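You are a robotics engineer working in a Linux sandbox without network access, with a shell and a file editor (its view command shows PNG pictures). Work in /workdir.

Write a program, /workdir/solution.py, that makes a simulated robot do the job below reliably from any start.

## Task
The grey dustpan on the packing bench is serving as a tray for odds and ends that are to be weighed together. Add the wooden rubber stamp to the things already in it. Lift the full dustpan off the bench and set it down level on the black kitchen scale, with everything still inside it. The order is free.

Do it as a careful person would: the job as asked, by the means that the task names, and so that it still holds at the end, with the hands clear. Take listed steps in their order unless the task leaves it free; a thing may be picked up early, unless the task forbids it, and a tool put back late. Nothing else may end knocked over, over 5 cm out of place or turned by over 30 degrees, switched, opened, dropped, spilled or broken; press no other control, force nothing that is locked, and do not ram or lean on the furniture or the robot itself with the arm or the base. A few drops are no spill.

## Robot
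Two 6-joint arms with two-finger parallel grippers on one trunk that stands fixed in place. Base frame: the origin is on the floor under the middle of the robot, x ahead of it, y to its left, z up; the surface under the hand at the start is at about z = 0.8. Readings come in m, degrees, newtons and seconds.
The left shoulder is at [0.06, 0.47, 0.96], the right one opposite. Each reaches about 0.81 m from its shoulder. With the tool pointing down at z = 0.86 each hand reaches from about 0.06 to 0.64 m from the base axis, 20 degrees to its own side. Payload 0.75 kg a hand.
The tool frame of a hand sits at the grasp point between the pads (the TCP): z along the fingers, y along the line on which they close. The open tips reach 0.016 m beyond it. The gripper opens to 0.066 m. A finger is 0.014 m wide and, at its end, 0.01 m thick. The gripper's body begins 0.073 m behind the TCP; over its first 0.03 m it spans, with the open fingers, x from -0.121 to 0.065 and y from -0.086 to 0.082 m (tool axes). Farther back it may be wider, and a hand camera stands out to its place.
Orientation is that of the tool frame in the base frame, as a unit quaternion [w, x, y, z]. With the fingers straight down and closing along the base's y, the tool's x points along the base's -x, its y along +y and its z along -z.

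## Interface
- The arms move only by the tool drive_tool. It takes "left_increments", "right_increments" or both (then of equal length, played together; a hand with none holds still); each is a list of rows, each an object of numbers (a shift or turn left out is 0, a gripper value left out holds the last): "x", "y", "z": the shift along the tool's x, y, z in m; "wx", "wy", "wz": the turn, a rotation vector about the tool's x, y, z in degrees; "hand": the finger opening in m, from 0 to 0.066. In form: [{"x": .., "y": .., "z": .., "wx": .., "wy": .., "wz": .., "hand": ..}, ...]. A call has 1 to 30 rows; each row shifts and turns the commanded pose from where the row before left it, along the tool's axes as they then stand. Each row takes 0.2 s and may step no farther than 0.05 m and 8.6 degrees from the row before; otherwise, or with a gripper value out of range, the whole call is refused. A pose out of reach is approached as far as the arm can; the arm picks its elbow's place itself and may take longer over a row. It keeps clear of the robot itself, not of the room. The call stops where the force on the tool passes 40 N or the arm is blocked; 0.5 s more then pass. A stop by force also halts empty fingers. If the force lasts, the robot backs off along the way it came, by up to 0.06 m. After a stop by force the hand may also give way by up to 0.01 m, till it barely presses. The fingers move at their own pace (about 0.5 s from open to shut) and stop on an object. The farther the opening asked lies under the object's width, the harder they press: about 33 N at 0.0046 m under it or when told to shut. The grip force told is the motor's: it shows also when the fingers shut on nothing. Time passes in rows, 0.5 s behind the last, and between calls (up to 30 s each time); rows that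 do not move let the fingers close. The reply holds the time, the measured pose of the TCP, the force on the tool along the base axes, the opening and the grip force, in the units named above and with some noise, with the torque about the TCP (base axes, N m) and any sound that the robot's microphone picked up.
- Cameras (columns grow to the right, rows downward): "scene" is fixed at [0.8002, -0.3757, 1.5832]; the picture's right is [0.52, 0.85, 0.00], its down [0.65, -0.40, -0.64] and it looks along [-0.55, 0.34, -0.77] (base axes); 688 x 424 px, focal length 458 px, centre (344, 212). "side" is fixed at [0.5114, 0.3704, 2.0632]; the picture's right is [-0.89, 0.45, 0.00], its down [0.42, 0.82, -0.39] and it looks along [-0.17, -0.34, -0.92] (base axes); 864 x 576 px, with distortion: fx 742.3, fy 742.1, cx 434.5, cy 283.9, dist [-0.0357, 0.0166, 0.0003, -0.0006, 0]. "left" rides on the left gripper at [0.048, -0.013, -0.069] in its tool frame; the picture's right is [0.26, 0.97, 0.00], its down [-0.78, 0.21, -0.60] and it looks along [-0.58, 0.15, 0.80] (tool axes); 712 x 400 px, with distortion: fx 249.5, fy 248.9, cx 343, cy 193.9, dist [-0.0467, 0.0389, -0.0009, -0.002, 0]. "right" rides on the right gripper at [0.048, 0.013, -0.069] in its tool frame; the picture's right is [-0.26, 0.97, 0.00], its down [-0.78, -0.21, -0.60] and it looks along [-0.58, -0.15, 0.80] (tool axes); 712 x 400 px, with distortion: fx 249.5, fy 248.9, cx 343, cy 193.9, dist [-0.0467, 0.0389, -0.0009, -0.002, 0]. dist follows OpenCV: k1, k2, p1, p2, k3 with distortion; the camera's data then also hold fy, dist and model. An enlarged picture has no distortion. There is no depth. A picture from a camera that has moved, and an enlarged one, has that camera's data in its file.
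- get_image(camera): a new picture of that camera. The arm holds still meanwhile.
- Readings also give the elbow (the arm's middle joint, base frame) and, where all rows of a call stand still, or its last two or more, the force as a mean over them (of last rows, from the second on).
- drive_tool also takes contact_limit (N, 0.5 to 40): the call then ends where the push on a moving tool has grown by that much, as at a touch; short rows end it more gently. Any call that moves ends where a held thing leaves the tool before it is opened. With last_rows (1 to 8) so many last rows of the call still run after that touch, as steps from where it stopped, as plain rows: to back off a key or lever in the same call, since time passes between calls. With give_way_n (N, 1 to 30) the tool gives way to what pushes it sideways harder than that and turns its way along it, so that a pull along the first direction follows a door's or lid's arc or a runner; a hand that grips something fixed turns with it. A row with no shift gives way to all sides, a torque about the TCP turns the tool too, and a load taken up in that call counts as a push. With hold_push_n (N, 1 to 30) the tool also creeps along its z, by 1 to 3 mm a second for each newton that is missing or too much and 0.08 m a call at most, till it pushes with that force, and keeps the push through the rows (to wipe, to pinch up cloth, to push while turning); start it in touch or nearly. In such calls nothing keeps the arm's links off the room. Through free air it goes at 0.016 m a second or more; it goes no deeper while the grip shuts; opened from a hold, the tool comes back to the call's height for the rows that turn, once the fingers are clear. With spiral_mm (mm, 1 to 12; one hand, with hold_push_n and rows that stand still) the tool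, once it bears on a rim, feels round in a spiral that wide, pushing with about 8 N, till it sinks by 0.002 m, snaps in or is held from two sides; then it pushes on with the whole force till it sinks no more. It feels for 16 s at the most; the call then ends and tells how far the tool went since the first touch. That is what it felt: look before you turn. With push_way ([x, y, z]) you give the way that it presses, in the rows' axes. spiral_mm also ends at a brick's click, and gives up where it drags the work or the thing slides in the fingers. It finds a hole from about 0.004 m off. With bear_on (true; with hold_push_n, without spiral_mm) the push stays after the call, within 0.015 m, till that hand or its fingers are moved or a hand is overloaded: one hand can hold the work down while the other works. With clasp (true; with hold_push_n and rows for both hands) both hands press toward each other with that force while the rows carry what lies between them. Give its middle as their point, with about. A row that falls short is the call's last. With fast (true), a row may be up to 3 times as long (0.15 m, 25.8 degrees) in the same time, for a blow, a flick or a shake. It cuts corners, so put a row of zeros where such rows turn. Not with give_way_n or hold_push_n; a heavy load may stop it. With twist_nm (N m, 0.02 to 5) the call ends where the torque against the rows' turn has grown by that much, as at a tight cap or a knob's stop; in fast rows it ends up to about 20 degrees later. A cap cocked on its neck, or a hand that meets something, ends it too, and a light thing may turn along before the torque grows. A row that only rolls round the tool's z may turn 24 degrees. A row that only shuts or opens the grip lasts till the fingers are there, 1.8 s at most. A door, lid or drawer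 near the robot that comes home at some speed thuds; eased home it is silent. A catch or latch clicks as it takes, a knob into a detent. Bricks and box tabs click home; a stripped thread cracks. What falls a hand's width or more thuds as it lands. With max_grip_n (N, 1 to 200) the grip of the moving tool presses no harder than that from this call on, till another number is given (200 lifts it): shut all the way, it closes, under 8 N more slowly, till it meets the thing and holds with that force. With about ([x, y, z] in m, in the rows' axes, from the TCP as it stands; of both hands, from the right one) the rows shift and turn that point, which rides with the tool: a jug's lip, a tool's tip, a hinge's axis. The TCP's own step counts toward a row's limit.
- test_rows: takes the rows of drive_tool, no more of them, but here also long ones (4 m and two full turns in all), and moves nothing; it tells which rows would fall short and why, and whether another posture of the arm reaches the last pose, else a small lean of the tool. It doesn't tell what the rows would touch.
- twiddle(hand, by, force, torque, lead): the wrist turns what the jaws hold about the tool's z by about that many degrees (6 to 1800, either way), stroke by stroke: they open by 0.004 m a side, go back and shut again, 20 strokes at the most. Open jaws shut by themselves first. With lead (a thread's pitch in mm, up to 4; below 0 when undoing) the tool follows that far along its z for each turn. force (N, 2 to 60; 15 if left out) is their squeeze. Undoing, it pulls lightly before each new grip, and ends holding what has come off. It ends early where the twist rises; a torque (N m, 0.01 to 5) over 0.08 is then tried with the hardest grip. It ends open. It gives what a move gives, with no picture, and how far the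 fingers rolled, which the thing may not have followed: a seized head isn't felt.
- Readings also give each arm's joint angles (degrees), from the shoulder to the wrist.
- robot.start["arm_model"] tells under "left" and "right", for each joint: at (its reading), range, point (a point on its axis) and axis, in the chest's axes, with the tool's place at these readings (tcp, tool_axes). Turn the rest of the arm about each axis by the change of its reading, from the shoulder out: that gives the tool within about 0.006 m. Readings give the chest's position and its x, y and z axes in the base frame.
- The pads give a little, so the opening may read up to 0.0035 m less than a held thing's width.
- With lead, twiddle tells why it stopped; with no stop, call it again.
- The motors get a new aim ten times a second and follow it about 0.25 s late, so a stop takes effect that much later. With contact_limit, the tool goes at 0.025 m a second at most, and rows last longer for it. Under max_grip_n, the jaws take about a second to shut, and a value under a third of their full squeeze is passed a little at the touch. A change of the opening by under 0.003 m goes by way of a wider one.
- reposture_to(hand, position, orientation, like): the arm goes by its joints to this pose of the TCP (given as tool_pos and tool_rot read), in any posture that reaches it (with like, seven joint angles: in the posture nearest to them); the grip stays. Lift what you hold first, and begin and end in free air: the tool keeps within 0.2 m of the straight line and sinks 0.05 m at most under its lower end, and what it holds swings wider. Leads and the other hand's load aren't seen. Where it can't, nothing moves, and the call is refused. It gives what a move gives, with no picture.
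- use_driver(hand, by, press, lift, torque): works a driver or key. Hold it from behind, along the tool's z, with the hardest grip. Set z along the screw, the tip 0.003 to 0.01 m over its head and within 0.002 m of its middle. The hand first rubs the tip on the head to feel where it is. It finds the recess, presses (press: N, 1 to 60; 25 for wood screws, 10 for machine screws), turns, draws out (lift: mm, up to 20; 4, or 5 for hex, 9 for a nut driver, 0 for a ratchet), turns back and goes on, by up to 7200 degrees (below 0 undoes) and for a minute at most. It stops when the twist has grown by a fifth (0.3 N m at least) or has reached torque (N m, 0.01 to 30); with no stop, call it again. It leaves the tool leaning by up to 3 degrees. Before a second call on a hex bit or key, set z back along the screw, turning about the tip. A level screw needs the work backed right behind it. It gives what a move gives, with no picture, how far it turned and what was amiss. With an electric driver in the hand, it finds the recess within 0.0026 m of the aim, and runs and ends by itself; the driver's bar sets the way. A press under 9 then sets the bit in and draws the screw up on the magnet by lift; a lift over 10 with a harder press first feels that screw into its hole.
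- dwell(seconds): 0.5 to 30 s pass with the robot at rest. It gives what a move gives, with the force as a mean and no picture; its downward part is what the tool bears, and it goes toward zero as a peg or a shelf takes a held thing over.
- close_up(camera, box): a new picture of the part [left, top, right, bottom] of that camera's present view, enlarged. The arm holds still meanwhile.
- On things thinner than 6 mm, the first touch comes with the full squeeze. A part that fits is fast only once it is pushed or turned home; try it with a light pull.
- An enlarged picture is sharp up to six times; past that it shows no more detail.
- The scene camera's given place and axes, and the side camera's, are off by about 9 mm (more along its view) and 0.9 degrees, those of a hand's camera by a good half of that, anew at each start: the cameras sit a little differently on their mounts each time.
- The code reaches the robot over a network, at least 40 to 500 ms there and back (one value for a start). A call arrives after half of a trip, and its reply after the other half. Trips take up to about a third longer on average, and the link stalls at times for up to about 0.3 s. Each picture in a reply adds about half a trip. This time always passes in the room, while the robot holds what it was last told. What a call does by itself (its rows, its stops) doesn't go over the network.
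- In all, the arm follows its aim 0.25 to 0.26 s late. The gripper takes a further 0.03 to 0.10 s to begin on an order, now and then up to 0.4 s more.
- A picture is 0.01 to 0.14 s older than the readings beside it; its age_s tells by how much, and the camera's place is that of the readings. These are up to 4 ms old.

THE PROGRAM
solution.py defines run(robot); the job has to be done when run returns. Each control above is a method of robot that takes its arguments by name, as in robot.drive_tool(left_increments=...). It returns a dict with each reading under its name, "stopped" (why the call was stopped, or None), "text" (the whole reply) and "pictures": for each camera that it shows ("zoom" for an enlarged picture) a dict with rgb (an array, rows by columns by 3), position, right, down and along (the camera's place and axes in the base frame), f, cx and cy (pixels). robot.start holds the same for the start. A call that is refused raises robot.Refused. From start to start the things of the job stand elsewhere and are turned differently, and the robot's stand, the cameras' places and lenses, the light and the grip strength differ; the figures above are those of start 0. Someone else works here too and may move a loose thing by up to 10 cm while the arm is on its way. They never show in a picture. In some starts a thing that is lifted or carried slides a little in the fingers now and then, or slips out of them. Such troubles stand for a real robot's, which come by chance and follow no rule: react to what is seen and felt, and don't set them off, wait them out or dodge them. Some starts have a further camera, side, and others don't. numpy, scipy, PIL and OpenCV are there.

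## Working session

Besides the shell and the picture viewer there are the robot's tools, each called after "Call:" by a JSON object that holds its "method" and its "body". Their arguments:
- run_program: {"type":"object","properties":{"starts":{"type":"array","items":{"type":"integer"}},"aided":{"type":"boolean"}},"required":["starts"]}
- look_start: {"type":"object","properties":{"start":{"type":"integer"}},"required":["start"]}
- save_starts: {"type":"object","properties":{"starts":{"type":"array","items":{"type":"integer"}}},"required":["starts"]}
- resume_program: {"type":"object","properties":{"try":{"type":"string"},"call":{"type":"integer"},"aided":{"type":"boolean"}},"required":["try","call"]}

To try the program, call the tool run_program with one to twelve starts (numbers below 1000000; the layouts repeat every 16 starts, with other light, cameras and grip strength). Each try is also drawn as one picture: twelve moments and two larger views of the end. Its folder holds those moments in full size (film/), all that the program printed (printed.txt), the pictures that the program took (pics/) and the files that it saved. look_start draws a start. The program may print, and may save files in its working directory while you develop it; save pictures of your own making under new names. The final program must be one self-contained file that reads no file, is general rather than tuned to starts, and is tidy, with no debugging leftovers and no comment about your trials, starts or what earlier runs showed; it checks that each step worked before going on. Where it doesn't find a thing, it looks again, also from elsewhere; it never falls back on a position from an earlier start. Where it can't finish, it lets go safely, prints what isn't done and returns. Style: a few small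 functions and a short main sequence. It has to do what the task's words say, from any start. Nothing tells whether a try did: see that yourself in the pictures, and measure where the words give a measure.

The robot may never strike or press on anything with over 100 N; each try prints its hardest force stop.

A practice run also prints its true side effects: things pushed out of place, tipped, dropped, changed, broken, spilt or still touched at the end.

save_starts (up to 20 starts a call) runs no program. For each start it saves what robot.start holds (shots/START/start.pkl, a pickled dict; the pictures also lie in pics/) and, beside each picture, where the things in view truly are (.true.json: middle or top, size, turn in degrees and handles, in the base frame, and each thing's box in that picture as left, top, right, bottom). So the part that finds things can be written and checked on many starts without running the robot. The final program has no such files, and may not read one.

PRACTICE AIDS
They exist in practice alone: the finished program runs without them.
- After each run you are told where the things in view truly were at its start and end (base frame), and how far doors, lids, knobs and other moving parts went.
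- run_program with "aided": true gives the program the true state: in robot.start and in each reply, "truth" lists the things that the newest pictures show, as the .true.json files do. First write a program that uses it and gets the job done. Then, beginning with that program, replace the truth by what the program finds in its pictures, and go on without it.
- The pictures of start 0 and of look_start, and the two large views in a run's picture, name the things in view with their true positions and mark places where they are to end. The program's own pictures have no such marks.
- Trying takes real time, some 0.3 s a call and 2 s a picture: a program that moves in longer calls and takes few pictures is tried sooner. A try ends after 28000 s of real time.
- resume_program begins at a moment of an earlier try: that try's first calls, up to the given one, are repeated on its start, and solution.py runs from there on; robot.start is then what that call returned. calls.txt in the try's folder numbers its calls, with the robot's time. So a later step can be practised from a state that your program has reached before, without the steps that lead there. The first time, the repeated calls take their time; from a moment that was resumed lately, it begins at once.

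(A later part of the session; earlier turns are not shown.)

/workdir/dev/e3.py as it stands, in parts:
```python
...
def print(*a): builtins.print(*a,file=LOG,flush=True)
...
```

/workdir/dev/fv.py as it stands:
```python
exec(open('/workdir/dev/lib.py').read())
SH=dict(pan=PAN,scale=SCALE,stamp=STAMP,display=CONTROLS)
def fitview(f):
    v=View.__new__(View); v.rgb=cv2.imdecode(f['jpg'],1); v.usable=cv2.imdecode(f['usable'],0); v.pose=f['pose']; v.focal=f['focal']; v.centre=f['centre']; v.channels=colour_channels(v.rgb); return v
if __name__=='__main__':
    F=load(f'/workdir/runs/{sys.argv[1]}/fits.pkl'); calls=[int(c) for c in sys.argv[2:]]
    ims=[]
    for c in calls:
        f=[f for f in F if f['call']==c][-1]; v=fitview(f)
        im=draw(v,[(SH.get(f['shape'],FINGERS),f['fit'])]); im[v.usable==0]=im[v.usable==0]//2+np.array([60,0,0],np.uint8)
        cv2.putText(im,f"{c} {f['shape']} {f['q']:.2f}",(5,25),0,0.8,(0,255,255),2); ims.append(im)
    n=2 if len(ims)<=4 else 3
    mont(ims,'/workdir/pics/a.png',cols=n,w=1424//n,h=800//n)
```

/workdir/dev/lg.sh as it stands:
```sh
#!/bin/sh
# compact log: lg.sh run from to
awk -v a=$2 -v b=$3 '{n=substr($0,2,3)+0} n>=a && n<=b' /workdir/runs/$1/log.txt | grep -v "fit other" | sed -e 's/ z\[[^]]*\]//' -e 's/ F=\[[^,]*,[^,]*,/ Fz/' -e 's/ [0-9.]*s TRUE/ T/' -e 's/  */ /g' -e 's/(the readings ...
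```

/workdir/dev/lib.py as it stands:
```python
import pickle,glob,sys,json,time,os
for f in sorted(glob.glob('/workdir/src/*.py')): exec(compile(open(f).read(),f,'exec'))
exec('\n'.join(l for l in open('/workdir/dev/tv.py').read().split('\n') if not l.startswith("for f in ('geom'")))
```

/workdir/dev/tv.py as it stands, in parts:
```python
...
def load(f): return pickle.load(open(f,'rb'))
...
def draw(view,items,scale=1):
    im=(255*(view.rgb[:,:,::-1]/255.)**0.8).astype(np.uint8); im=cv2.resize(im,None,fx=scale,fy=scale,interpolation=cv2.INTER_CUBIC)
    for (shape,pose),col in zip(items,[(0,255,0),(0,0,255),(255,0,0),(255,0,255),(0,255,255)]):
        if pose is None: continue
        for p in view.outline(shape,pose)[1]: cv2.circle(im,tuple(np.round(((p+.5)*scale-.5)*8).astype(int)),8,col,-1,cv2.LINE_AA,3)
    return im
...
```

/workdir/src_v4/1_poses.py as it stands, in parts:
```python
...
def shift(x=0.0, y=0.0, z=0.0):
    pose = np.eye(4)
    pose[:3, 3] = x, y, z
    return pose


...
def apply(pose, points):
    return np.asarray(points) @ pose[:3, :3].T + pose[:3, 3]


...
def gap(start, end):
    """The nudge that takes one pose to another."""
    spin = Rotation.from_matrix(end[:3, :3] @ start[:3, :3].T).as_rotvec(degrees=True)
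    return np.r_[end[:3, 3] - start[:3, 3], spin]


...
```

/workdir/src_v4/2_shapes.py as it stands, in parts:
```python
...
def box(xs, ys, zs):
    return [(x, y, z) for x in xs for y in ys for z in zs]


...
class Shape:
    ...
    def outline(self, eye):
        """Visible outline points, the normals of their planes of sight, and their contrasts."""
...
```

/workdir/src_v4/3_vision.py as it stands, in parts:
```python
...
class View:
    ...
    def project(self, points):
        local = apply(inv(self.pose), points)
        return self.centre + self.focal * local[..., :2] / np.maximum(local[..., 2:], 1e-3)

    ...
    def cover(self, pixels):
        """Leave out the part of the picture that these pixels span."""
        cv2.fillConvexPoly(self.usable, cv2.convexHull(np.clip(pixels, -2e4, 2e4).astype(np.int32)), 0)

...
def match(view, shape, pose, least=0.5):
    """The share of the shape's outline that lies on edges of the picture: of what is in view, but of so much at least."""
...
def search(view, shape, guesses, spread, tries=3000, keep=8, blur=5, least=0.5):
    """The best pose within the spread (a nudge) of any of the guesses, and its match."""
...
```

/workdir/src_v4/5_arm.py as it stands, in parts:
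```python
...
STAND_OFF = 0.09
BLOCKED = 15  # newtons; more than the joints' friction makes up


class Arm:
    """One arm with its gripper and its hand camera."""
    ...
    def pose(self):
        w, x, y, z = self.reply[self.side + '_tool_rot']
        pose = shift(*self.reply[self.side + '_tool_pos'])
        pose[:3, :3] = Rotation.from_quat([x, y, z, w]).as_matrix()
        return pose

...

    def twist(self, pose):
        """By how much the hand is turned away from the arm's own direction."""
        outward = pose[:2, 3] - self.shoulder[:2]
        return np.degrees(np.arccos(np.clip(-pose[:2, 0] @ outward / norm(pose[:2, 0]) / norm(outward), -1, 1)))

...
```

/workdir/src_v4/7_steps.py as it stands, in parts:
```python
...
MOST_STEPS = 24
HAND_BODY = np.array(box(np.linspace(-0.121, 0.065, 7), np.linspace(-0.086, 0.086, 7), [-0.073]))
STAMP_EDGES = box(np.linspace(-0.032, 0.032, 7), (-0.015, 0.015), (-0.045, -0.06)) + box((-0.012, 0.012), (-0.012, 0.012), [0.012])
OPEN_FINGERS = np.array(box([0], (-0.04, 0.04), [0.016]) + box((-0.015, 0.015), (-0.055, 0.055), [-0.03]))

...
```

Call:
{"method": "run_program", "body": {"starts": [2010,2014,2020], "aided": true}}

```text
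start 2010: the program ran to its end; ended at 217 s after 112 calls; force stops 0; side effects: none; picture: runs/034_start2010/film.png
truly, at the start (base frame, m): rubber stamp middle [0.472, -0.15, 0.839], turned 140.0 degrees; dustpan top [0.4, 0.087, 0.805], turned 0.0 degrees; dustpan middle [0.362, 0.087, 0.832], turned 0.0 degrees; kitchen scale pan top [0.375, -0.332, 0.824], turned 0.0 degrees; empty tape core middle [0.4, 0.148, 0.828], turned -90.0 degrees; marker pen middle [0.425, 0.037, 0.813], turned -90.0 degrees; kitchen scale middle [0.375, -0.35, 0.812], turned 0.0 degrees; kitchen scale tare button middle [0.453, -0.456, 0.825], slid to -0.0 (shut 0.0, open 0.002); packing slip middle [0.56, -0.362, 0.8]; this way up label middle [0.548, -0.203, 0.801], turned -90.0 degrees; packing slip middle [0.56, -0.525, 0.8]; fragile label middle [0.548, -0.097, 0.801], turned -90.0 degrees; checked label middle [0.621, -0.203, 0.801], turned -90.0 degrees; label backing sheet middle [0.585, -0.15, 0.8], turned -90.0 degrees; sponge middle [0.57, 0.29, 0.816]; heavy label middle [0.621, -0.097, 0.801], turned -90.0 degrees
truly, at the end (base frame, m): rubber stamp middle [0.364, -0.336, 0.867], turned 83.0 degrees; dustpan top [0.375, -0.307, 0.829], turned 1.0 degrees; dustpan middle [0.337, -0.308, 0.856], turned 1.0 degrees; kitchen scale pan top [0.375, -0.332, 0.824], turned 0.0 degrees; marker pen middle [0.401, -0.357, 0.837], turned -89.0 degrees; kitchen scale middle [0.375, -0.35, 0.812], turned 0.0 degrees; kitchen scale tare button middle [0.453, -0.456, 0.825], slid to -0.0 (shut 0.0, open 0.002); empty tape core middle [0.374, -0.247, 0.852], turned -89.0 degrees
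truly, parts that move: kitchen scale tare button slides from 0 (shut) to 2 (open) mm: -0 at the start, -0 to -0 on the way, -0 at the end; top desk pedestal drawer slides from 0 (shut) to 455 (open) mm: 0 at the start, 0 to 0 on the way, 0 at the end
Done: the dustpan is on the scale, with the stamp and its other things in it.

start 2014: the program ran to its end; ended at 242 s after 132 calls; force stops 0; side effects: none; picture: runs/034_start2014/film.png
truly, at the start (base frame, m): rubber stamp middle [0.427, -0.045, 0.839], turned -162.0 degrees; dustpan top [0.4, 0.137, 0.805], turned 0.0 degrees; dustpan middle [0.362, 0.137, 0.832], turned 0.0 degrees; kitchen scale pan top [0.375, -0.282, 0.824], turned 0.0 degrees; empty tape core middle [0.4, 0.197, 0.828], turned -90.0 degrees; marker pen middle [0.425, 0.087, 0.813], turned -90.0 degrees; kitchen scale middle [0.375, -0.3, 0.812], turned 0.0 degrees; kitchen scale tare button middle [0.453, -0.406, 0.825], slid to -0.0 (shut 0.0, open 0.002); this way up label middle [0.548, -0.153, 0.801], turned -90.0 degrees; fragile label middle [0.548, -0.047, 0.801], turned -90.0 degrees; packing slip middle [0.56, -0.312, 0.8]
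truly, at the end (base frame, m): rubber stamp middle [0.371, -0.309, 0.867], turned -110.0 degrees; dustpan top [0.389, -0.261, 0.829], turned -4.0 degrees; dustpan middle [0.351, -0.259, 0.856], turned -4.0 degrees; kitchen scale pan top [0.375, -0.282, 0.824], turned 0.0 degrees; marker pen middle [0.405, -0.314, 0.836], turned -94.0 degrees; kitchen scale tare button middle [0.453, -0.406, 0.825], slid to -0.0 (shut 0.0, open 0.002); kitchen scale middle [0.375, -0.3, 0.812], turned 0.0 degrees; empty tape core middle [0.398, -0.205, 0.852], turned -98.0 degrees
truly, parts that move: kitchen scale tare button slides from 0 (shut) to 2 (open) mm: -0 at the start, -0 to -0 on the way, -0 at the end; top desk pedestal drawer slides from 0 (shut) to 455 (open) mm: 0 at the start, 0 to 0 on the way, 0 at the end
Looking again, since the dustpan slipped out of the fingers.
Done: the dustpan is on the scale, with the stamp and its other things in it.

start 2020: the program ran to its end; ended at 214 s after 142 calls; force stops 0; side effects: none; picture: runs/034_start2020/film.png
truly, at the start (base frame, m): rubber stamp middle [0.442, 0.011, 0.839], turned -22.0 degrees; dustpan top [0.45, 0.187, 0.805], turned 0.0 degrees; dustpan middle [0.412, 0.187, 0.832], turned 0.0 degrees; kitchen scale pan top [0.425, -0.232, 0.824], turned 0.0 degrees; empty tape core middle [0.45, 0.248, 0.828], turned -90.0 degrees; kitchen scale middle [0.425, -0.25, 0.812], turned 0.0 degrees; marker pen middle [0.475, 0.137, 0.813], turned -90.0 degrees; this way up label middle [0.598, -0.103, 0.801], turned -90.0 degrees; kitchen scale tare button middle [0.503, -0.356, 0.825], slid to -0.0 (shut 0.0, open 0.002); fragile label middle [0.598, 0.003, 0.801], turned -90.0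 degrees; packing slip middle [0.61, -0.262, 0.8]; label backing sheet middle [0.635, -0.05, 0.8], turned -90.0 degrees; sponge middle [0.62, 0.39, 0.816]; checked label middle [0.671, -0.103, 0.801], turned -90.0 degrees; heavy label middle [0.671, 0.003, 0.801], turned -90.0 degrees
truly, at the end (base frame, m): rubber stamp middle [0.399, -0.212, 0.866], turned -104.0 degrees; dustpan top [0.431, -0.204, 0.829], turned 0.0 degrees; dustpan middle [0.393, -0.203, 0.856], turned 0.0 degrees; kitchen scale pan top [0.425, -0.232, 0.824], turned 0.0 degrees; kitchen scale tare button middle [0.503, -0.356, 0.825], slid to -0.0 (shut 0.0, open 0.002); marker pen middle [0.456, -0.256, 0.837], turned -92.0 degrees; kitchen scale middle [0.425, -0.25, 0.812], turned 0.0 degrees
truly, parts that move: kitchen scale tare button slides from 0 (shut) to 2 (open) mm: -0 at the start, -0 to -0 on the way, -0 at the end; top desk pedestal drawer slides from 0 (shut) to 455 (open) mm: 0 at the start, 0 to 0 on the way, 0 at the end
Done: the dustpan is on the scale, with the stamp and its other things in it.
```

```bash
cd /workdir; dev/lg.sh 034_start2014 66 132 150 | grep -v "fit stamp" | awk '{k=$1 $2 $3 $4 $5; if (k!=p) print; p=k}' | cut -c1-150 | head -70
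```

```text
[ 67 133.6] left move (314 134 878 | -12.7 -11.5 -91.1) n=2 miss=[ 1.5 -0.2 -0.9 0.3 -0.1 0.2] w=0.0029 g=29.6 Fz -2.1]
[ 68 133.6] fit pan scene q=0.68 (413 97 849 | -0.2 0.0 1.8) d[ 2 0 -1 0 -1 0] T top[0.397, 0.093, 0.857] yaw 1.0 tilt 0 h[0.241, 0.091, 0.903]
[ 69 133.6] fit scale scene q=0.75 (404 -278 814 | 1.8 1.1 -0.5) d[1 4 4 0 0 0] T yaw 0.0 tilt 0 c[0.375, -0.3, 0.812]
[ 70 138.2] left move (313 91 879 | -12.8 -11.4 -92.1) n=1 miss=[-1.4 1.2 0.9 0.1 -0.2 -0.2] w=0.0029 g=30.1 Fz -3.3]
[ 71 138.2] fit pan scene q=0.69 (408 55 849 | 3.7 0.4 0.3) d[-1 3 -2 4 0 0] T top[0.391, 0.051, 0.856] yaw -1.0 tilt 4 h[0.235, 0.05, 0.901]
[ 72 138.2] fit scale scene q=0.75 (404 -277 816 | 1.9 1.0 -0.3) d[2 5 6 0 0 0] T yaw 0.0 tilt 0 c[0.375, -0.3, 0.812]
[ 73 143.3] left move (309 51 884 | -14.7 -14.0 -93.2) n=1 miss=[ 1.6 -0.2 3. -0.1 -0.3 -0.4] w=0.0000 g=23.6 Fz 0.7]
[ 73 143.3] PRINT Looking again, since the dustpan slipped out of the fingers.
[ 74 145.4] left grip 0.025 moved=[-0.1 -0.9 0.1 0. -0. -0.1] w=0.0250 g=0.1 Fz -1.2]
[ 77 152.8] left move (240 470 1130 | 0.0 -30.0 0.0) n=1 miss=[-2.9 3.7 -1.4 -2.3 -0.4 -0.3] w=0.0250 g=0.0 Fz -7.4]
[ 78 152.8] fit pan scene q=0.81 (404 31 800 | 0.2 0.6 1.5) d[ -1 24 -51 1 0 2] T top[0.386, 0.025, 0.805] yaw 1.0 tilt 0 h[0.229, 0.023, 0.849]
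[ 79 152.8] fit scale scene q=0.74 (406 -272 820 | 2.1 0.6 0.2) d[ 3 10 10 1 -1 1] T yaw 0.0 tilt 0 c[0.375, -0.3, 0.812]
[ 80 152.8] fit pan scene q=0.80 (403 30 797 | -0.1 0.7 1.5) d[ 0 -1 -3 0 1 0] T top[0.386, 0.025, 0.805] yaw 1.0 tilt 0 h[0.229, 0.023, 0.849]
[ 81 152.8] plan right tool (324 -11 828 | 12.0 -11.7 90.9) -> (320 -288 852 | 11.7 -11.8 88.7) place (402 -249 824 | 0.0 0.0 -0.8) 0.0s
[ 82 159.8] right grip 0.066 moved=[-1.3 -1.1 -1.4 0.1 -0.4 -0.3] w=0.0659 g=0.1 Fz -1.0]
[ 84 165.1] right move (325 -47 963 | 12.0 -11.7 90.9) n=1 miss=[-0.9 -6.6 -1.6 -0.5 -0.1 -0.1] w=0.0659 g=0.0 Fz -5.2]
[ 85 165.1] fit pan right q=0.72 (385 18 792 | -1.1 0.3 1.1) d[-19 -13 -8 -1 0 0] T top[0.386, 0.025, 0.805] yaw 1.0 tilt 0 h[0.229, 0.023, 0.849]
[ 86 165.1] fit pan scene q=0.80 (403 30 797 | 0.0 0.6 1.5) d[0 0 0 0 0 0] T top[0.386, 0.025, 0.805] yaw 1.0 tilt 0 h[0.229, 0.023, 0.849]
[ 88 171.0] right move (306 -48 923 | 11.3 -10.6 90.6) n=2 miss=[-1.1 1.1 -2. -0.4 0.2 -0.1] w=0.0659 g=0.0 Fz 6.0]
[ 89 171.0] fit pan right q=0.63 (387 19 790 | -0.6 -0.0 0.2) d[ 3 0 -1 0 0 -1] T top[0.386, 0.025, 0.805] yaw 1.0 tilt 0 h[0.229, 0.023, 0.849]
[ 90 173.9] right move (307 -41 896 | 11.3 -11.3 89.7) n=1 miss=[ 2.1 -1.5 1.1 0.3 -0.2 -0.1] w=0.0659 g=0.1 Fz 6.7]
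[ 91 173.9] fit pan right q=0.62 (387 20 790 | -0.2 0.0 0.1) d[0 1 0 0 0 0] T top[0.386, 0.025, 0.805] yaw 1.0 tilt 0 h[0.229, 0.023, 0.849]
[ 92 176.7] right grip 0.024 moved=[-1. 0.2 -2.6 -0.2 0.2 0.1] w=0.0242 g=0.0 Fz 2.0]
[ 94 180.3] right move (306 -20 818 | 11.7 -11.6 89.6) n=2 miss=[-0.6 0.8 -0.9 0.1 -0. -0.1] w=0.0242 g=0.2 Fz 2.9]
[ 95 181.6] right grip 0 moved=[ 0.1 1. 0. 0.2 0. -0.1] w=0.0027 g=29.6 Fz 4.5]
[ 96 181.6] fit pan scene q=0.75 (401 28 799 | -0.1 0.3 -0.9) d[-2 -2 2 0 0 -2] T top[0.384, 0.023, 0.806] yaw -2.0 tilt 1 h[0.227, 0.027, 0.848]
[ 98 186.2] right move (306 -18 872 | 11.9 -11.9 89.3) n=2 miss=[-1.8 0.7 -0.6 -0. 0.3 0.1] w=0.0027 g=30.3 Fz -13.8]
[ 99 186.2] fit pan scene q=0.75 (399 28 853 | 0.7 0.4 -0.8) d[-2 1 1 1 0 0] T top[0.382, 0.024, 0.86] yaw -2.0 tilt 1 h[0.226, 0.027, 0.904]
[100 186.2] fit scale scene q=0.72 (403 -283 809 | 1.3 1.5 -1.0) d[ 0 -1 -1 0 0 0] T yaw 0.0 tilt 0 c[0.375, -0.3, 0.812]
[102 191.4] right move (304 -63 872 | 11.9 -11.1 89.4) n=2 miss=[ 0.6 -0.1 2.9 0.4 -0. -0.1] w=0.0027 g=29.7 Fz -6.0]
[103 191.4] fit pan scene q=0.76 (402 -18 855 | 0.5 0.2 -0.9) d[2 0 3 1 0 0] T top[0.384, -0.022, 0.862] yaw -2.0 tilt 1 h[0.227, -0.018, 0.906]
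[104 191.4] fit scale scene q=0.73 (403 -292 800 | 0.9 1.9 -1.6) d[ -1 -10 -10 -1 1 -1] T yaw 0.0 tilt 0 c[0.375, -0.3, 0.812]
[105 195.5] right move (305 -107 873 | 12.0 -10.9 89.2) n=1 miss=[-0.8 0.6 -1.4 0. 0.1 0. ] w=0.0027 g=29.8 Fz -5.6]
[106 195.5] fit pan scene q=0.76 (402 -64 850 | -0.6 0.2 -0.9) d[ 1 -1 -1 0 0 0] T top[0.384, -0.067, 0.859] yaw -2.0 tilt 0 h[0.227, -0.062, 0.903]
[107 195.5] fit scale scene q=0.75 (408 -284 808 | 1.5 3.8 -3.8) d[ 5 -2 -2 0 3 -3] T yaw 0.0 tilt 0 c[0.375, -0.3, 0.812]
[108 199.7] right move (306 -151 872 | 12.4 -10.9 88.5) n=1 miss=[ 0.8 1.6 1.7 -0.1 -0. 0.3] w=0.0027 g=29.9 Fz -5.5]
[109 199.7] fit pan scene q=0.74 (406 -107 852 | -0.4 0.2 -1.4) d[2 1 0 0 0 0] T top[0.387, -0.11, 0.86] yaw -2.0 tilt 0 h[0.231, -0.104, 0.905]
[110 202.6] right move (307 -193 874 | 12.5 -10.8 88.1) n=1 miss=[ 0.2 0.5 0.3 0.5 -0. -0. ] w=0.0027 g=30.1 Fz -5.7]
[111 202.6] fit pan scene q=0.73 (409 -153 854 | -0.2 -0.1 -2.2) d[ 2 0 2 0 -1 0] T top[0.389, -0.156, 0.861] yaw -3.0 tilt 0 h[0.233, -0.148, 0.906]
[112 205.6] right move (307 -236 875 | 13.2 -11.0 87.3) n=1 miss=[ 0.5 0.6 1.3 0.5 -0.3 0.1] w=0.0027 g=29.8 Fz -8.5]
[113 205.6] fit pan scene q=0.73 (410 -200 851 | 0.4 -0.2 -2.5) d[ 1 -1 -1 1 -1 1] T top[0.39, -0.201, 0.862] yaw -4.0 tilt 1 h[0.234, -0.191, 0.907]
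[114 208.6] right move (306 -279 877 | 13.3 -10.9 86.4) n=1 miss=[ 1. 0.2 1.4 0.5 -0. 0. ] w=0.0031 g=30.0 Fz -9.0]
[115 208.6] fit pan scene q=0.74 (412 -245 848 | -4.3 0.7 -3.7) d[ 2 -1 -4 -4 0 0] T top[0.39, -0.248, 0.856] yaw -5.0 tilt 4 h[0.235, -0.232, 0.902]
[116 211.1] right move (304 -295 873 | 16.0 -13.6 86.3) n=1 miss=[-1.8 -0.7 -0.2 -0.2 0.3 0.1] w=0.0030 g=30.1 Fz -5.7]
[117 211.1] fit pan scene q=0.74 (408 -261 844 | -1.8 1.1 -3.7) d[-1 -8 -8 -2 1 0] T top[0.386, -0.265, 0.851] yaw -4.0 tilt 2 h[0.231, -0.252, 0.897]
[119 215.0] right move (303 -293 856 | 16.7 -14.3 86.3) n=2 miss=[ 0.7 -0.4 1. 0.2 -0.5 0.2] w=0.0030 g=29.8 Fz 3.6]
[121 219.8] after touch TRUE top[0.389, -0.261, 0.829] yaw -4.0 tilt 0 h[0.233, -0.249, 0.873]
[123 225.3] after touch TRUE top[0.389, -0.261, 0.829] yaw -4.0 tilt 0 h[0.233, -0.249, 0.873]
[123 225.3] right touch moved=[ 0.7 1.2 -7.8 0.2 -0. -0.3] w=0.0030 g=30.4 Fz 5.8] 
[124 228.0] right grip 0.028 moved=[ 0. -0.3 -0.2 -0.1 -0.1 0.1] w=0.0281 g=0.1 Fz -0.6]
[127 235.5] right move (240 -470 1130 | 0.0 -30.0 0.0) n=1 miss=[-3.4 -0.3 1.2 1. -0.5 0.4] w=0.0281 g=0.0 Fz -9.0]
[128 235.5] fit pan scene q=0.75 (411 -259 819 | 0.0 -0.1 -3.3) d[ 1 -7 -2 0 -1 0] T top[0.389, -0.261, 0.829] yaw -4.0 tilt 0 h[0.233, -0.249, 0.873]
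[130 235.5] fit pan scene q=0.75 (410 -261 817 | -0.2 0.0 -3.5) d[-1 -7 -7 0 0 0] T top[0.389, -0.261, 0.829] yaw -4.0 tilt 0 h[0.233, -0.249, 0.873]
[132 235.5] load [ 6. 49. 0. 0. 0. 0. 0. 0. 0. 0. 0. 0.]
[132 235.5] PRINT Done: the dustpan is on the scale, with the stamp and its other things in it.
```

```bash
cd /workdir; dev/lg.sh 034_start2020 8 52 165 | awk '{k=$1 $2 $3 $4 $5; if (k!=p) print; p=k}' | grep -v "fit scale" | tail -28
```

```text
[ 17 34.1] fit stamp scene q=0.72 (407 30 846 | -1.5 0.3 158.4) d[-3 1 -2 0 0 0] T yaw -22.0 tilt 0 h[0.442, 0.011, 0.861]
[ 18 38.7] left move (437 20 901 | -5.9 -14.2 -44.7) n=1 miss=[-1.9 -1.5 -1.3 -0. 0.6 0.1] w=0.0661 g=0.1 Fz -2.1]
[ 19 38.7] fit stamp left q=0.67 (446 12 853 | 6.8 6.1 166.6) d[-2 2 6 -1 -1 0] T yaw -22.0 tilt 0 h[0.442, 0.011, 0.861]
[ 21 42.9] left move (440 18 882 | -5.9 -14.2 -44.7) n=2 miss=[ 1.7 -2. 0.5 -0.3 -0.4 0. ] w=0.0661 g=0.0 Fz 4.5]
[ 22 42.9] fit stamp left q=0.67 (446 13 854 | 7.0 5.9 166.7) d[1 1 1 0 0 0] T yaw -22.0 tilt 0 h[0.442, 0.011, 0.861]
[ 23 45.4] left grip 0.066 moved=[ 0.1 0.6 -1.1 0.2 0.1 0.1] w=0.0661 g=0.1 Fz 2.9]
[ 25 47.4] left move (446 13 854 | -5.9 -14.2 -44.7) n=2 miss=[ 1.1 0.6 -0.3 -0. -0. 0. ] w=0.0661 g=0.0 Fz 0.2]
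[ 26 48.5] left grip 0 moved=[ 0.5 -0.3 0.3 0. 0. 0. ] w=0.0294 g=32.6 Fz 2.0]
[ 27 48.5] fit stamp scene q=0.59 (406 29 844 | -1.6 -2.3 158.3) d[-4 1 -4 2 -1 0] T yaw -22.0 tilt 0 h[0.442, 0.011, 0.861]
[ 29 52.1] left move (448 13 926 | -5.9 -14.3 -44.7) n=2 miss=[ 0. 0.6 0.4 -0.1 -0.1 -0. ] w=0.0306 g=0.1 Fz -6.4]
[ 31 58.7] left move (434 161 931 | -16.0 -9.1 -119.4) n=2 miss=[-0.5 0.1 3.4 -0.5 0.1 0. ] w=0.0290 g=32.2 Fz -0.4]
[ 32 58.7] fit pan scene q=0.67 (433 196 804 | 0.7 1.6 0.1) d[-1 0 0 0 0 0] T top[0.45, 0.187, 0.805] yaw 0.0 tilt 0 h[0.293, 0.187, 0.849]
[ 33 58.7] fit stamp scene q=0.49 (407 183 925 | 8.8 -3.4 81.7) d[14 3 1 9 4 -1] T yaw -100.0 tilt 12 h[0.436, 0.163, 0.931]
[ 34 62.7] left move (420 157 934 | -16.2 -9.7 -117.9) n=1 miss=[ 1.5 2.4 -2.6 0.4 0.6 -0.6] w=0.0290 g=33.2 Fz 0.0]
[ 35 62.7] fit pan scene q=0.67 (434 196 804 | 0.6 1.2 -0.2) d[1 0 0 0 0 0] T top[0.45, 0.187, 0.805] yaw 0.0 tilt 0 h[0.293, 0.187, 0.849]
[ 36 62.7] fit stamp scene q=0.51 (395 181 923 | 9.5 -3.2 82.8) d[ 2 1 -1 9 4 0] T yaw -99.0 tilt 13 h[0.424, 0.161, 0.928]
[ 38 67.5] left move (419 160 875 | -16.6 -8.9 -118.3) n=2 miss=[-1.2 -0.4 -2. -0. -0.1 0.1] w=0.0292 g=32.9 Fz 3.0]
[ 40 72.1] after touch TRUE yaw -101.0 tilt 13 h[0.42, 0.159, 0.869]
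[ 40 72.1] left touch moved=[ 0.8 -1.4 -2. -0.3 -0.2 -0.1] w=0.0292 g=32.8 Fz 6.3] 
[ 41 73.3] left grip 0.0542 moved=[-0.4 0.3 -1.6 0.2 0.1 0.1] w=0.0542 g=0.0 Fz 2.2]
[ 44 81.1] left move (240 470 1130 | 0.0 -30.0 0.0) n=1 miss=[-3.8 2.9 3.5 -1.7 -1.1 -0.4] w=0.0542 g=0.0 Fz -9.1]
[ 45 81.1] fit pan scene q=0.66 (433 196 804 | 0.6 1.4 -0.0) d[-1 0 0 0 0 0] T top[0.45, 0.187, 0.805] yaw 0.0 tilt 0 h[0.293, 0.187, 0.849]
[ 47 81.1] fit pan scene q=0.67 (433 197 803 | 0.7 1.5 0.0) d[ 4 -3 3 1 1 0] T top[0.45, 0.187, 0.805] yaw 0.0 tilt 0 h[0.293, 0.187, 0.849]
[ 48 81.1] fit stamp scene q=0.71 (385 188 856 | -1.1 -0.5 77.0) d[-11 10 4 0 0 -6] T yaw -103.0 tilt 0 h[0.415, 0.168, 0.864]
[ 48 81.1] plan left tool (349 240 828 | -11.8 -11.8 -89.4) -> (331 98 828 | -11.8 -11.8 -89.5) place (411 57 800 | 0.0 0.0 -0.1) 0.0s
[ 49 86.8] left grip 0.066 moved=[-1. 1.6 2.2 -0.1 -0.3 0.7] w=0.0663 g=0.0 Fz -0.2]
[ 51 91.7] left move (349 276 963 | -11.8 -11.8 -89.4) n=1 miss=[-1.4 4.6 2.1 0.3 -0.4 0.1] w=0.0663 g=0.1 Fz -5.7]
[ 52 91.7] fit pan left q=0.70 (453 188 801 | -4.5 3.9 9.1) d[ 24 -11 1 -5 4 9] T top[0.45, 0.187, 0.805] yaw 0.0 tilt 0 h[0.293, 0.187, 0.849]
```

```bash
cd /workdir; cat > dev/t54.py <<'E'
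# would "keep the pose if it still fits about as well" hold an unmoved scale, and let go of a moved one?
exec(open('/workdir/dev/fv.py').read().split("if __name__")[0])
from multiprocessing import Pool
import re
def job(d):
    if not os.path.exists(d+'/fits.pkl'): return []
    try: F=load(d+'/fits.pkl')
    except Exception: return []
    out=[]; first={}; rng=np.random.default_rng(1)
    for f in F:
        if f['shape']!='scale' or abs(f['spread'][0]-0.035)>1e-9 or f['fit'] is None: continue
        if f['tag'] not in first:
            if f['q']>0.5: first[f['tag']]=f['fit']
            continue
        v=fitview(f); g=first[f['tag']]; a=rng.uniform(0,6.28); u=np.array([np.cos(a),np.sin(a),0])
        out.append((d[14:],f['call'],f['q'],v.outline(SCALE,g)[-1].sum(),match(v,SCALE,g),*[match(v,SCALE,shift(*u*k)@g) for k in (0.003,0.006,0.012,0.03)]))
    return out
if __name__=='__main__':
    R=sum(Pool(2).map(job,[d for d in sorted(glob.glob('/workdir/runs/0*_start*')) if int(os.path.basename(d)[:3]) in (21,22,27,28,31,34)]),[])
    A=np.array([r[2:] for r in R]); print(len(A)); D=A[:,[0]]-A[:,2:]
    print('best - match(old pose) for shifts 0,3,6,12,30 mm; percentiles 0 1 5 25 50 75 95 99 100'); print(np.percentile(D,[0,1,5,25,50,75,95,99,100],axis=0).T.round(2))
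    for r in sorted(R,key=lambda r:r[4]-r[2])[:8]: print(*r[:2],np.round(r[2:],2))
    for r in R:
        if '034_start2014' in r[0]: print(*r[:2],np.round(r[2:],2))
E
time python3 dev/t54.py; dev/lg.sh 034_start2014 0 12 110 | grep "fit scale"
```

```text
311
best - match(old pose) for shifts 0,3,6,12,30 mm; percentiles 0 1 5 25 50 75 95 99 100
[[-0.02 -0.01 -0.   -0.    0.    0.    0.02  0.04  0.28]
 [ 0.01  0.01  0.03  0.06  0.08  0.12  0.2   0.26  0.29]
 [ 0.1   0.15  0.21  0.27  0.32  0.38  0.48  0.56  0.66]
 [ 0.25  0.27  0.31  0.41  0.52  0.58  0.68  0.72  0.74]
 [ 0.22  0.33  0.43  0.55  0.6   0.66  0.72  0.75  0.78]]
034_start2010 109 [0.48 0.38 0.2  0.19 0.19 0.19 0.15]
034_start2014 107 [0.75 0.68 0.71 0.66 0.53 0.16 0.18]
021_start202 79 [0.76 0.68 0.71 0.65 0.39 0.27 0.14]
034_start2010 88 [0.5  0.71 0.46 0.45 0.4  0.21 0.12]
034_start2010 84 [0.43 0.88 0.4  0.32 0.22 0.17 0.21]
027_start25 107 [0.83 0.77 0.81 0.81 0.55 0.13 0.17]
027_start25 110 [0.82 0.73 0.8  0.79 0.61 0.37 0.13]
027_start10 108 [0.66 0.76 0.63 0.62 0.33 0.23 0.28]
034_start2014 45 [0.75 1.   0.75 0.67 0.58 0.5  0.41]
034_start2014 65 [0.75 1.   0.75 0.69 0.59 0.43 0.14]
034_start2014 69 [0.75 1.   0.75 0.71 0.51 0.32 0.19]
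034_start2014 72 [0.75 1.   0.75 0.69 0.59 0.43 0.14]
034_start2014 79 [0.74 1.   0.75 0.69 0.44 0.29 0.17]
034_start2014 100 [0.72 0.94 0.72 0.62 0.53 0.27 0.19]
034_start2014 104 [0.73 0.75 0.71 0.69 0.43 0.26 0.12]
034_start2014 107 [0.75 0.68 0.71 0.66 0.53 0.16 0.18]
[ 5 6.1] fit scale scene q=0.75 (403 -285 807 | 0.8 0.7 -0.5) T yaw 0.0 tilt 0 c[0.375, -0.3, 0.812]
[ 5 6.1] fit scale scene q=0.76 (403 -282 810 | 1.1 1.0 -0.6) d[0 3 3 0 0 0] T yaw 0.0 tilt 0 c[0.375, -0.3, 0
[ 6 6.1] fit scale scene q=0.75 (403 -282 810 | 1.4 1.2 -0.7) d[ 1 9 10 1 1 0] T yaw 0.0 tilt 0 c[0.375, -0.3,
real	0m8.247s
user	0m12.351s
sys	0m2.166s
```

```bash
cd /workdir; dev/lg.sh 034_start2010 0 200 120 | grep -E "fit scale|PRINT|plan" | sed 's/ T yaw.*//'; python3 dev/fv.py 034_start2010 84 88 109 108; cat runs/033_start2010/calls.txt | awk '{printf "%s ", substr($4,1,1)}'; echo
```

```text
[ 5 6.2] fit scale scene q=0.63 (377 -349 803 | 0.2 0.2 0.2)
[ 5 6.2] fit scale scene q=0.63 (377 -349 803 | 0.4 0.2 0.2) d[0 0 0 0 0 0]
[ 6 6.2] fit scale scene q=0.62 (376 -349 804 | 0.7 0.2 0.3) d[-3 -1 4 1 0 0]
[ 11 6.2] plan right tool (477 -146 861 | 27.4 -21.0 102.3) -> (384 60 865 | 11.8 -28.4 43.9) place (384 60 865 | -0.0 -
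[ 51 111.4] fit scale scene q=0.59 (376 -350 805 | 0.7 0.2 0.4) d[0 0 1 0 0 0]
[ 51 111.4] fit scale scene q=0.59 (376 -349 805 | 0.7 0.2 0.4) d[0 0 0 0 0 0]
[ 53 111.4] plan right tool (321 54 828 | 19.6 -19.6 88.3) -> (298 -348 852 | 19.7 -19.6 88.8) place (378 -307 824 | 0.0
[ 72 146.6] fit scale scene q=0.67 (373 -350 809 | 0.1 0.6 0.0) d[-3 0 5 -1 0 0]
[ 72 146.6] fit scale scene q=0.67 (375 -350 805 | 0.3 0.1 0.2) d[-1 -1 1 0 0 0]
[ 75 151.4] fit scale scene q=0.61 (374 -350 807 | 0.2 0.2 0.0) d[-2 0 3 -1 0 0]
[ 75 151.4] fit scale scene q=0.61 (376 -350 805 | 0.4 0.0 0.2) d[0 0 1 0 0 0]
[ 78 156.0] fit scale scene q=0.60 (375 -350 806 | 0.5 -0.1 0.0) d[-1 0 2 0 0 0]
[ 78 156.0] fit scale scene q=0.60 (376 -350 805 | 0.4 -0.1 0.0) d[0 0 1 0 0 0]
[ 81 160.4] fit scale scene q=0.65 (375 -350 807 | 0.4 0.1 0.1) d[-1 0 2 0 0 0]
[ 81 160.4] fit scale scene q=0.65 (376 -350 806 | 0.5 0.0 0.2) d[-1 0 1 0 0 0]
[ 84 164.3] fit scale scene q=0.43 (364 -354 821 | 0.9 0.2 0.8) d[-12 -4 16 0 0 1]
[ 84 164.3] fit scale scene q=0.41 (376 -350 805 | 0.3 0.2 0.2) d[-1 0 1 0 0 0]
[ 85 164.3] fit scale scene q=0.46 (365 -354 819 | 0.1 -0.1 0.1)
[ 85 164.3] fit scale scene q=0.47 (365 -354 820 | -0.0 0.3 -179.8) d[ 0 0 1 0 1 -180]
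[ 88 171.6] fit scale scene q=0.50 (371 -353 813 | -1.4 1.1 -0.6) d[-5 -3 8 -2 1 -1]
[ 88 171.6] fit scale scene q=0.47 (377 -349 804 | 0.7 0.0 0.6) d[0 1 0 0 0 0]
[ 89 171.6] fit scale scene q=0.49 (377 -347 804 | 0.4 0.1 0.9)
[ 89 171.6] fit scale scene q=0.54 (377 -348 805 | -0.3 1.0 -179.1) d[ -1 -1 1 -1 2 -180]
[109 210.2] fit scale scene q=0.48 (400 -352 800 | -2.5 4.6 -2.8) d[23 -2 -4 -3 4 -3]
[109 210.2] fit scale scene q=0.30 (359 -351 804 | 0.8 0.2 -1.1) d[-18 -1 0 0 0 -1]
[112 210.2] PRINT Done: the dustpan is on the scale, with the stamp and its other things in it.
d d c c c c c c c c c d g d d g c d g d g d d d c d d d d c c c d d d d d d d c c c c d g d g c d d g d g d d d d c d d c c d d c c d c c d c c d c c c d c c c d c d c d c d c d d d d d d d d c c c c d g d g c d d g d g d d d c d d c d c d d d d d d d d c c c c c c c c 
```

View /workdir/pics/a.png

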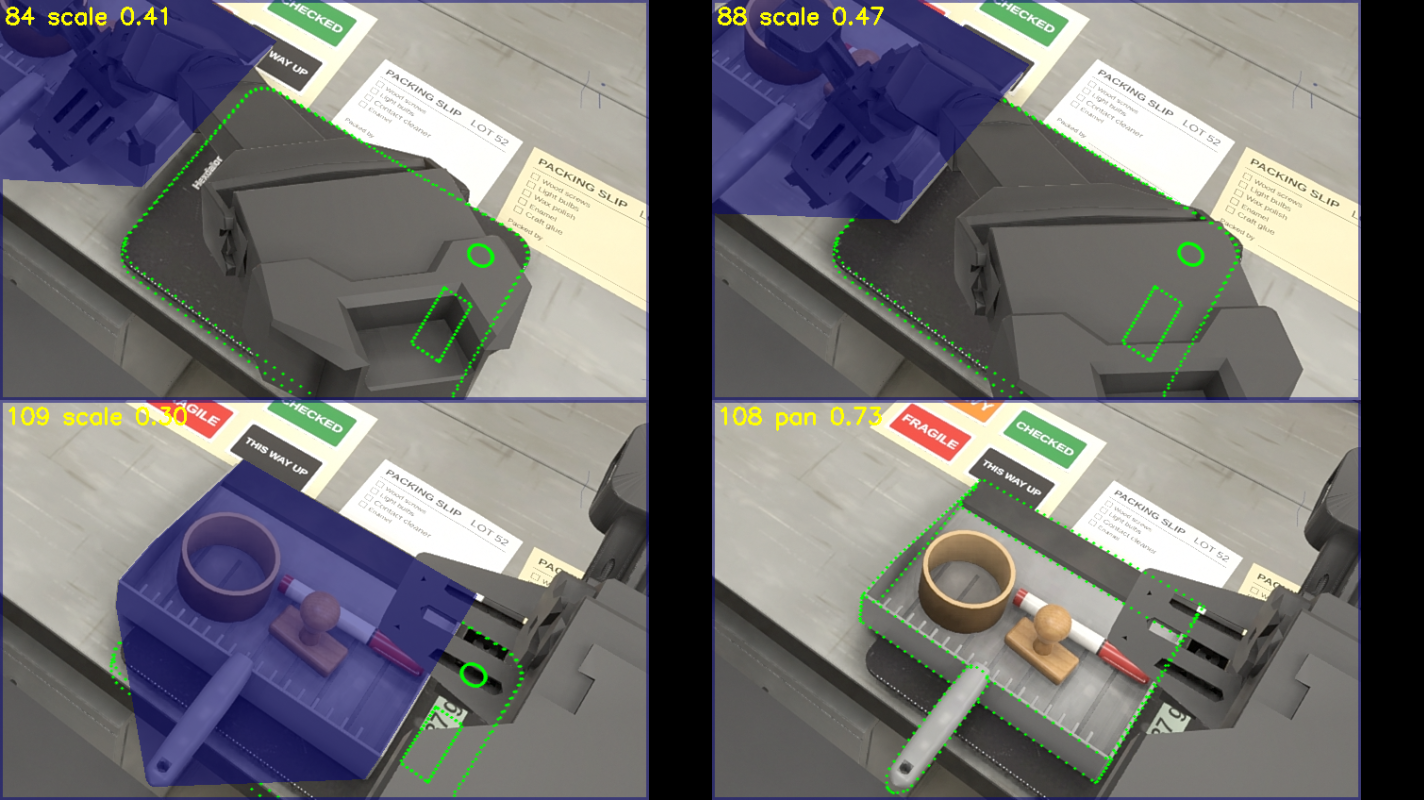

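```bash
cd /workdir; python3 - <<'E'
p='src/5_arm.py'; s=open(p).read()
s=s.replace('''BLOCKED = 15  # newtons; more than the joints' friction makes up
''','''BLOCKED = 15  # newtons; more than the joints' friction makes up
HAND_BODY = np.array(box(np.linspace(-0.121, 0.065, 7), np.linspace(-0.086, 0.086, 7), [-0.073]))
OPEN_FINGERS = np.array(box([0], (-0.04, 0.04), [0.016]) + box((-0.015, 0.015), (-0.055, 0.055), [-0.03]))
''')
s=s.replace('''    def twist(self, pose):''','''    def links(self):
        """Points that enclose the upper arm, the forearm and the hand, as they stand."""
        joints = self.shoulder, self.reply[self.side + '_elbow'], apply(self.pose(), self.wrist)
        upper, middle, lower = (np.add(joint, box(*[(-0.05, 0.05)] * 3)) for joint in joints)
        return np.r_[upper, middle], np.r_[middle, lower], np.r_[lower, apply(self.pose(), np.r_[HAND_BODY, OPEN_FINGERS])]

    def twist(self, pose):''')
open(p,'w').write(s)
p='src/7_steps.py'; s=open(p).read()
s=''.join(l for l in s.splitlines(True) if not l.startswith(('HAND_BODY =','OPEN_FINGERS =')))
open(p,'w').write(s)
E
cat > dev/t55.py <<'E'
exec(open('/workdir/dev/fv.py').read().split("if __name__")[0])
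from multiprocessing import Pool
import re
class R: pass
def armsat(d,call,cache={}):
    if d not in cache:
        JL,S=load(d+'/moves.pkl'); r=R(); r.start={**S,'pictures':load('/workdir/shots/0/start.pkl')['pictures']}
        cache[d]=JL,r,[Arm(r,'right'),Arm(r,'left')]
    JL,r,arms=cache[d]
    for a in arms:
        m=[m for m in JL if m['side']==a.side and m['call']<=call]
        a.reply=r.start if not m else {k:json.loads(re.search(k+r': (\[.*?\])',m[-1]['text']).group(1)) for k in (a.side+'_tool_pos',a.side+'_tool_rot',a.side+'_elbow')}
    return arms
def masked(d,f):
    v=fitview(f)
    for a in armsat(d,f['call']):
        for pts in a.links(): v.cover(v.project(pts))
    return v
def job(d):
    if not os.path.exists(d+'/moves.pkl'): return []
    try: F=load(d+'/fits.pkl')
    except Exception: return []
    out=[]; first={}
    for f in F:
        if f['shape']!='scale' or abs(f['spread'][0]-0.035)>1e-9 or f['fit'] is None: continue
        v=masked(d,f); new=f['tag'] not in first
        g=first.get(f['tag'],f['guess']); seen,q=search(v,SCALE,[g]*3,f['spread'])
        if new and f['q']>0.5: first[f['tag']]=f['fit']
        out.append((d[14:],f['call'],f['tag'],new,f['q'],fitview(f).outline(SCALE,g)[-1].sum(),v.outline(SCALE,g)[-1].sum(),match(v,SCALE,g),q,*((gap(f['fit'] if new else g,seen)*[1e3,1e3,1e3,1,1,1])[[0,1,2,5]] if seen is not None else [99]*4)))
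    return out
if __name__=='__main__':
    if len(sys.argv)>1:
        ims=[]
        for a in sys.argv[1:]:
            d,c=a.split(':'); d='/workdir/runs/'+d; f=[f for f in load(d+'/fits.pkl') if f['call']==int(c)][0]; v=masked(d,f)
            im=draw(v,[(SCALE,f['guess'])]); im[v.usable==0]=im[v.usable==0]*0.8+np.array([50,0,0],np.uint8); ims.append(cv2.resize(im,(500,330)))
        cv2.imwrite('/workdir/pics/a.png',np.vstack([np.hstack(ims[i:i+3]) for i in range(0,len(ims),3)]))
    else:
        Rs=sum(Pool(2).map(job,[d for d in sorted(glob.glob('/workdir/runs/0*_start*')) if int(os.path.basename(d)[:3]) in (13,14,21,22,27,28,30,31,34)]),[]); pickle.dump(Rs,open('/workdir/dev/masked.pkl','wb'))
        print('cols: q_old shown_old shown match(first) q dx dy dz dyaw')
        for new in (True,False):
            S=[r for r in Rs if r[3]==new]; print('first' if new else 'later',len(S)); print(np.percentile([r[4:] for r in S],[0,5,50,95,100],axis=0).T.round(2)[:5])
            for r in sorted(S,key=lambda r:r[6] if new else r[7]/(r[8]+1e-9))[:14]: print(*r[:3],np.round(r[4:9],2),np.round(r[9:]))
E
python3 dev/t55.py 034_start2010:6 034_start2010:84 034_start2010:109 034_start2014:6 034_start2014:107 030_start329:38; time python3 dev/t55.py
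```

```text
cols: q_old shown_old shown match(first) q dx dy dz dyaw
first 56
[[0.53 0.66 0.81 0.86 0.86]
 [0.54 0.97 1.   1.   1.  ]
 [0.   0.86 1.   1.   1.  ]
 [0.   0.31 0.74 0.84 0.87]
 [0.   0.7  0.81 0.86 0.86]]
013_start32 6 scene [0.53 0.97 0.   0.   0.  ] [99 99 99 99]
034_start2010 6 scene [0.62 0.88 0.46 0.81 0.81] [ 6.  3. -9. -0.]
013_start32 126 side [0.85 0.54 0.54 0.29 0.85] [0. 0. 0. 0.]
028_start301 6 scene [0.76 0.97 0.97 0.68 0.76] [ 0. -0.  0.  0.]
013_start44 6 scene [0.77 0.97 0.97 0.72 0.76] [ 0. -0.  0.  0.]
013_start5 6 scene [0.79 0.99 0.99 0.78 0.79] [ 0. -0.  0. -0.]
014_start105 6 scene [0.8  1.   1.   0.77 0.8 ] [0. 0. 0. 0.]
014_start106 6 scene [0.83 1.   1.   0.82 0.83] [0. 0. 0. 0.]
022_start211 6 scene [0.82 1.   1.   0.81 0.82] [-1. -1. -1.  0.]
027_start1011 8 side [0.77 1.   1.   0.77 0.77] [-0. -0. -0. -0.]
028_start302 6 scene [0.84 1.   1.   0.84 0.84] [0. 0. 0. 0.]
013_start46 6 scene [0.73 1.   1.   0.69 0.73] [0. 0. 0. 0.]
014_start107 6 scene [0.8  1.   1.   0.69 0.8 ] [0. 0. 0. 0.]
014_start108 6 scene [0.75 1.   1.   0.74 0.75] [0. 0. 0. 0.]
later 480
[[0.33 0.63 0.81 0.86 0.87]
 [0.19 0.69 1.   1.   1.  ]
 [0.   0.42 1.   1.   1.  ]
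 [0.   0.28 0.81 0.86 0.87]
 [0.   0.63 0.82 0.86 0.87]]
013_start32 39 scene [0.51 0.96 0.   0.   0.  ] [99 99 99 99]
013_start32 56 scene [0.51 0.96 0.   0.   0.  ] [99 99 99 99]
013_start32 60 scene [0.52 0.96 0.   0.   0.  ] [99 99 99 99]
013_start32 64 scene [0.51 0.96 0.   0.   0.  ] [99 99 99 99]
013_start32 66 scene [0.51 0.96 0.   0.   0.  ] [99 99 99 99]
013_start32 69 scene [0.51 0.96 0.   0.   0.  ] [99 99 99 99]
013_start32 71 scene [0.51 0.96 0.   0.   0.  ] [99 99 99 99]
013_start32 81 scene [0.51 0.96 0.   0.   0.  ] [99 99 99 99]
013_start32 83 scene [0.51 0.96 0.   0.   0.  ] [99 99 99 99]
013_start32 109 scene [0.64 0.96 0.14 0.   0.  ] [99 99 99 99]
034_start2010 84 scene [0.43 0.88 0.06 0.   0.  ] [99 99 99 99]
034_start2010 88 scene [0.5  0.71 0.04 0.   0.  ] [99 99 99 99]
034_start2010 109 scene [0.48 0.38 0.02 0.   0.  ] [99 99 99 99]
030_start332 168 scene [0.81 1.   1.   0.1  0.81] [ 26. -22.   0.   8.]
real	2m11.443s
user	3m36.663s
sys	0m30.482s
```

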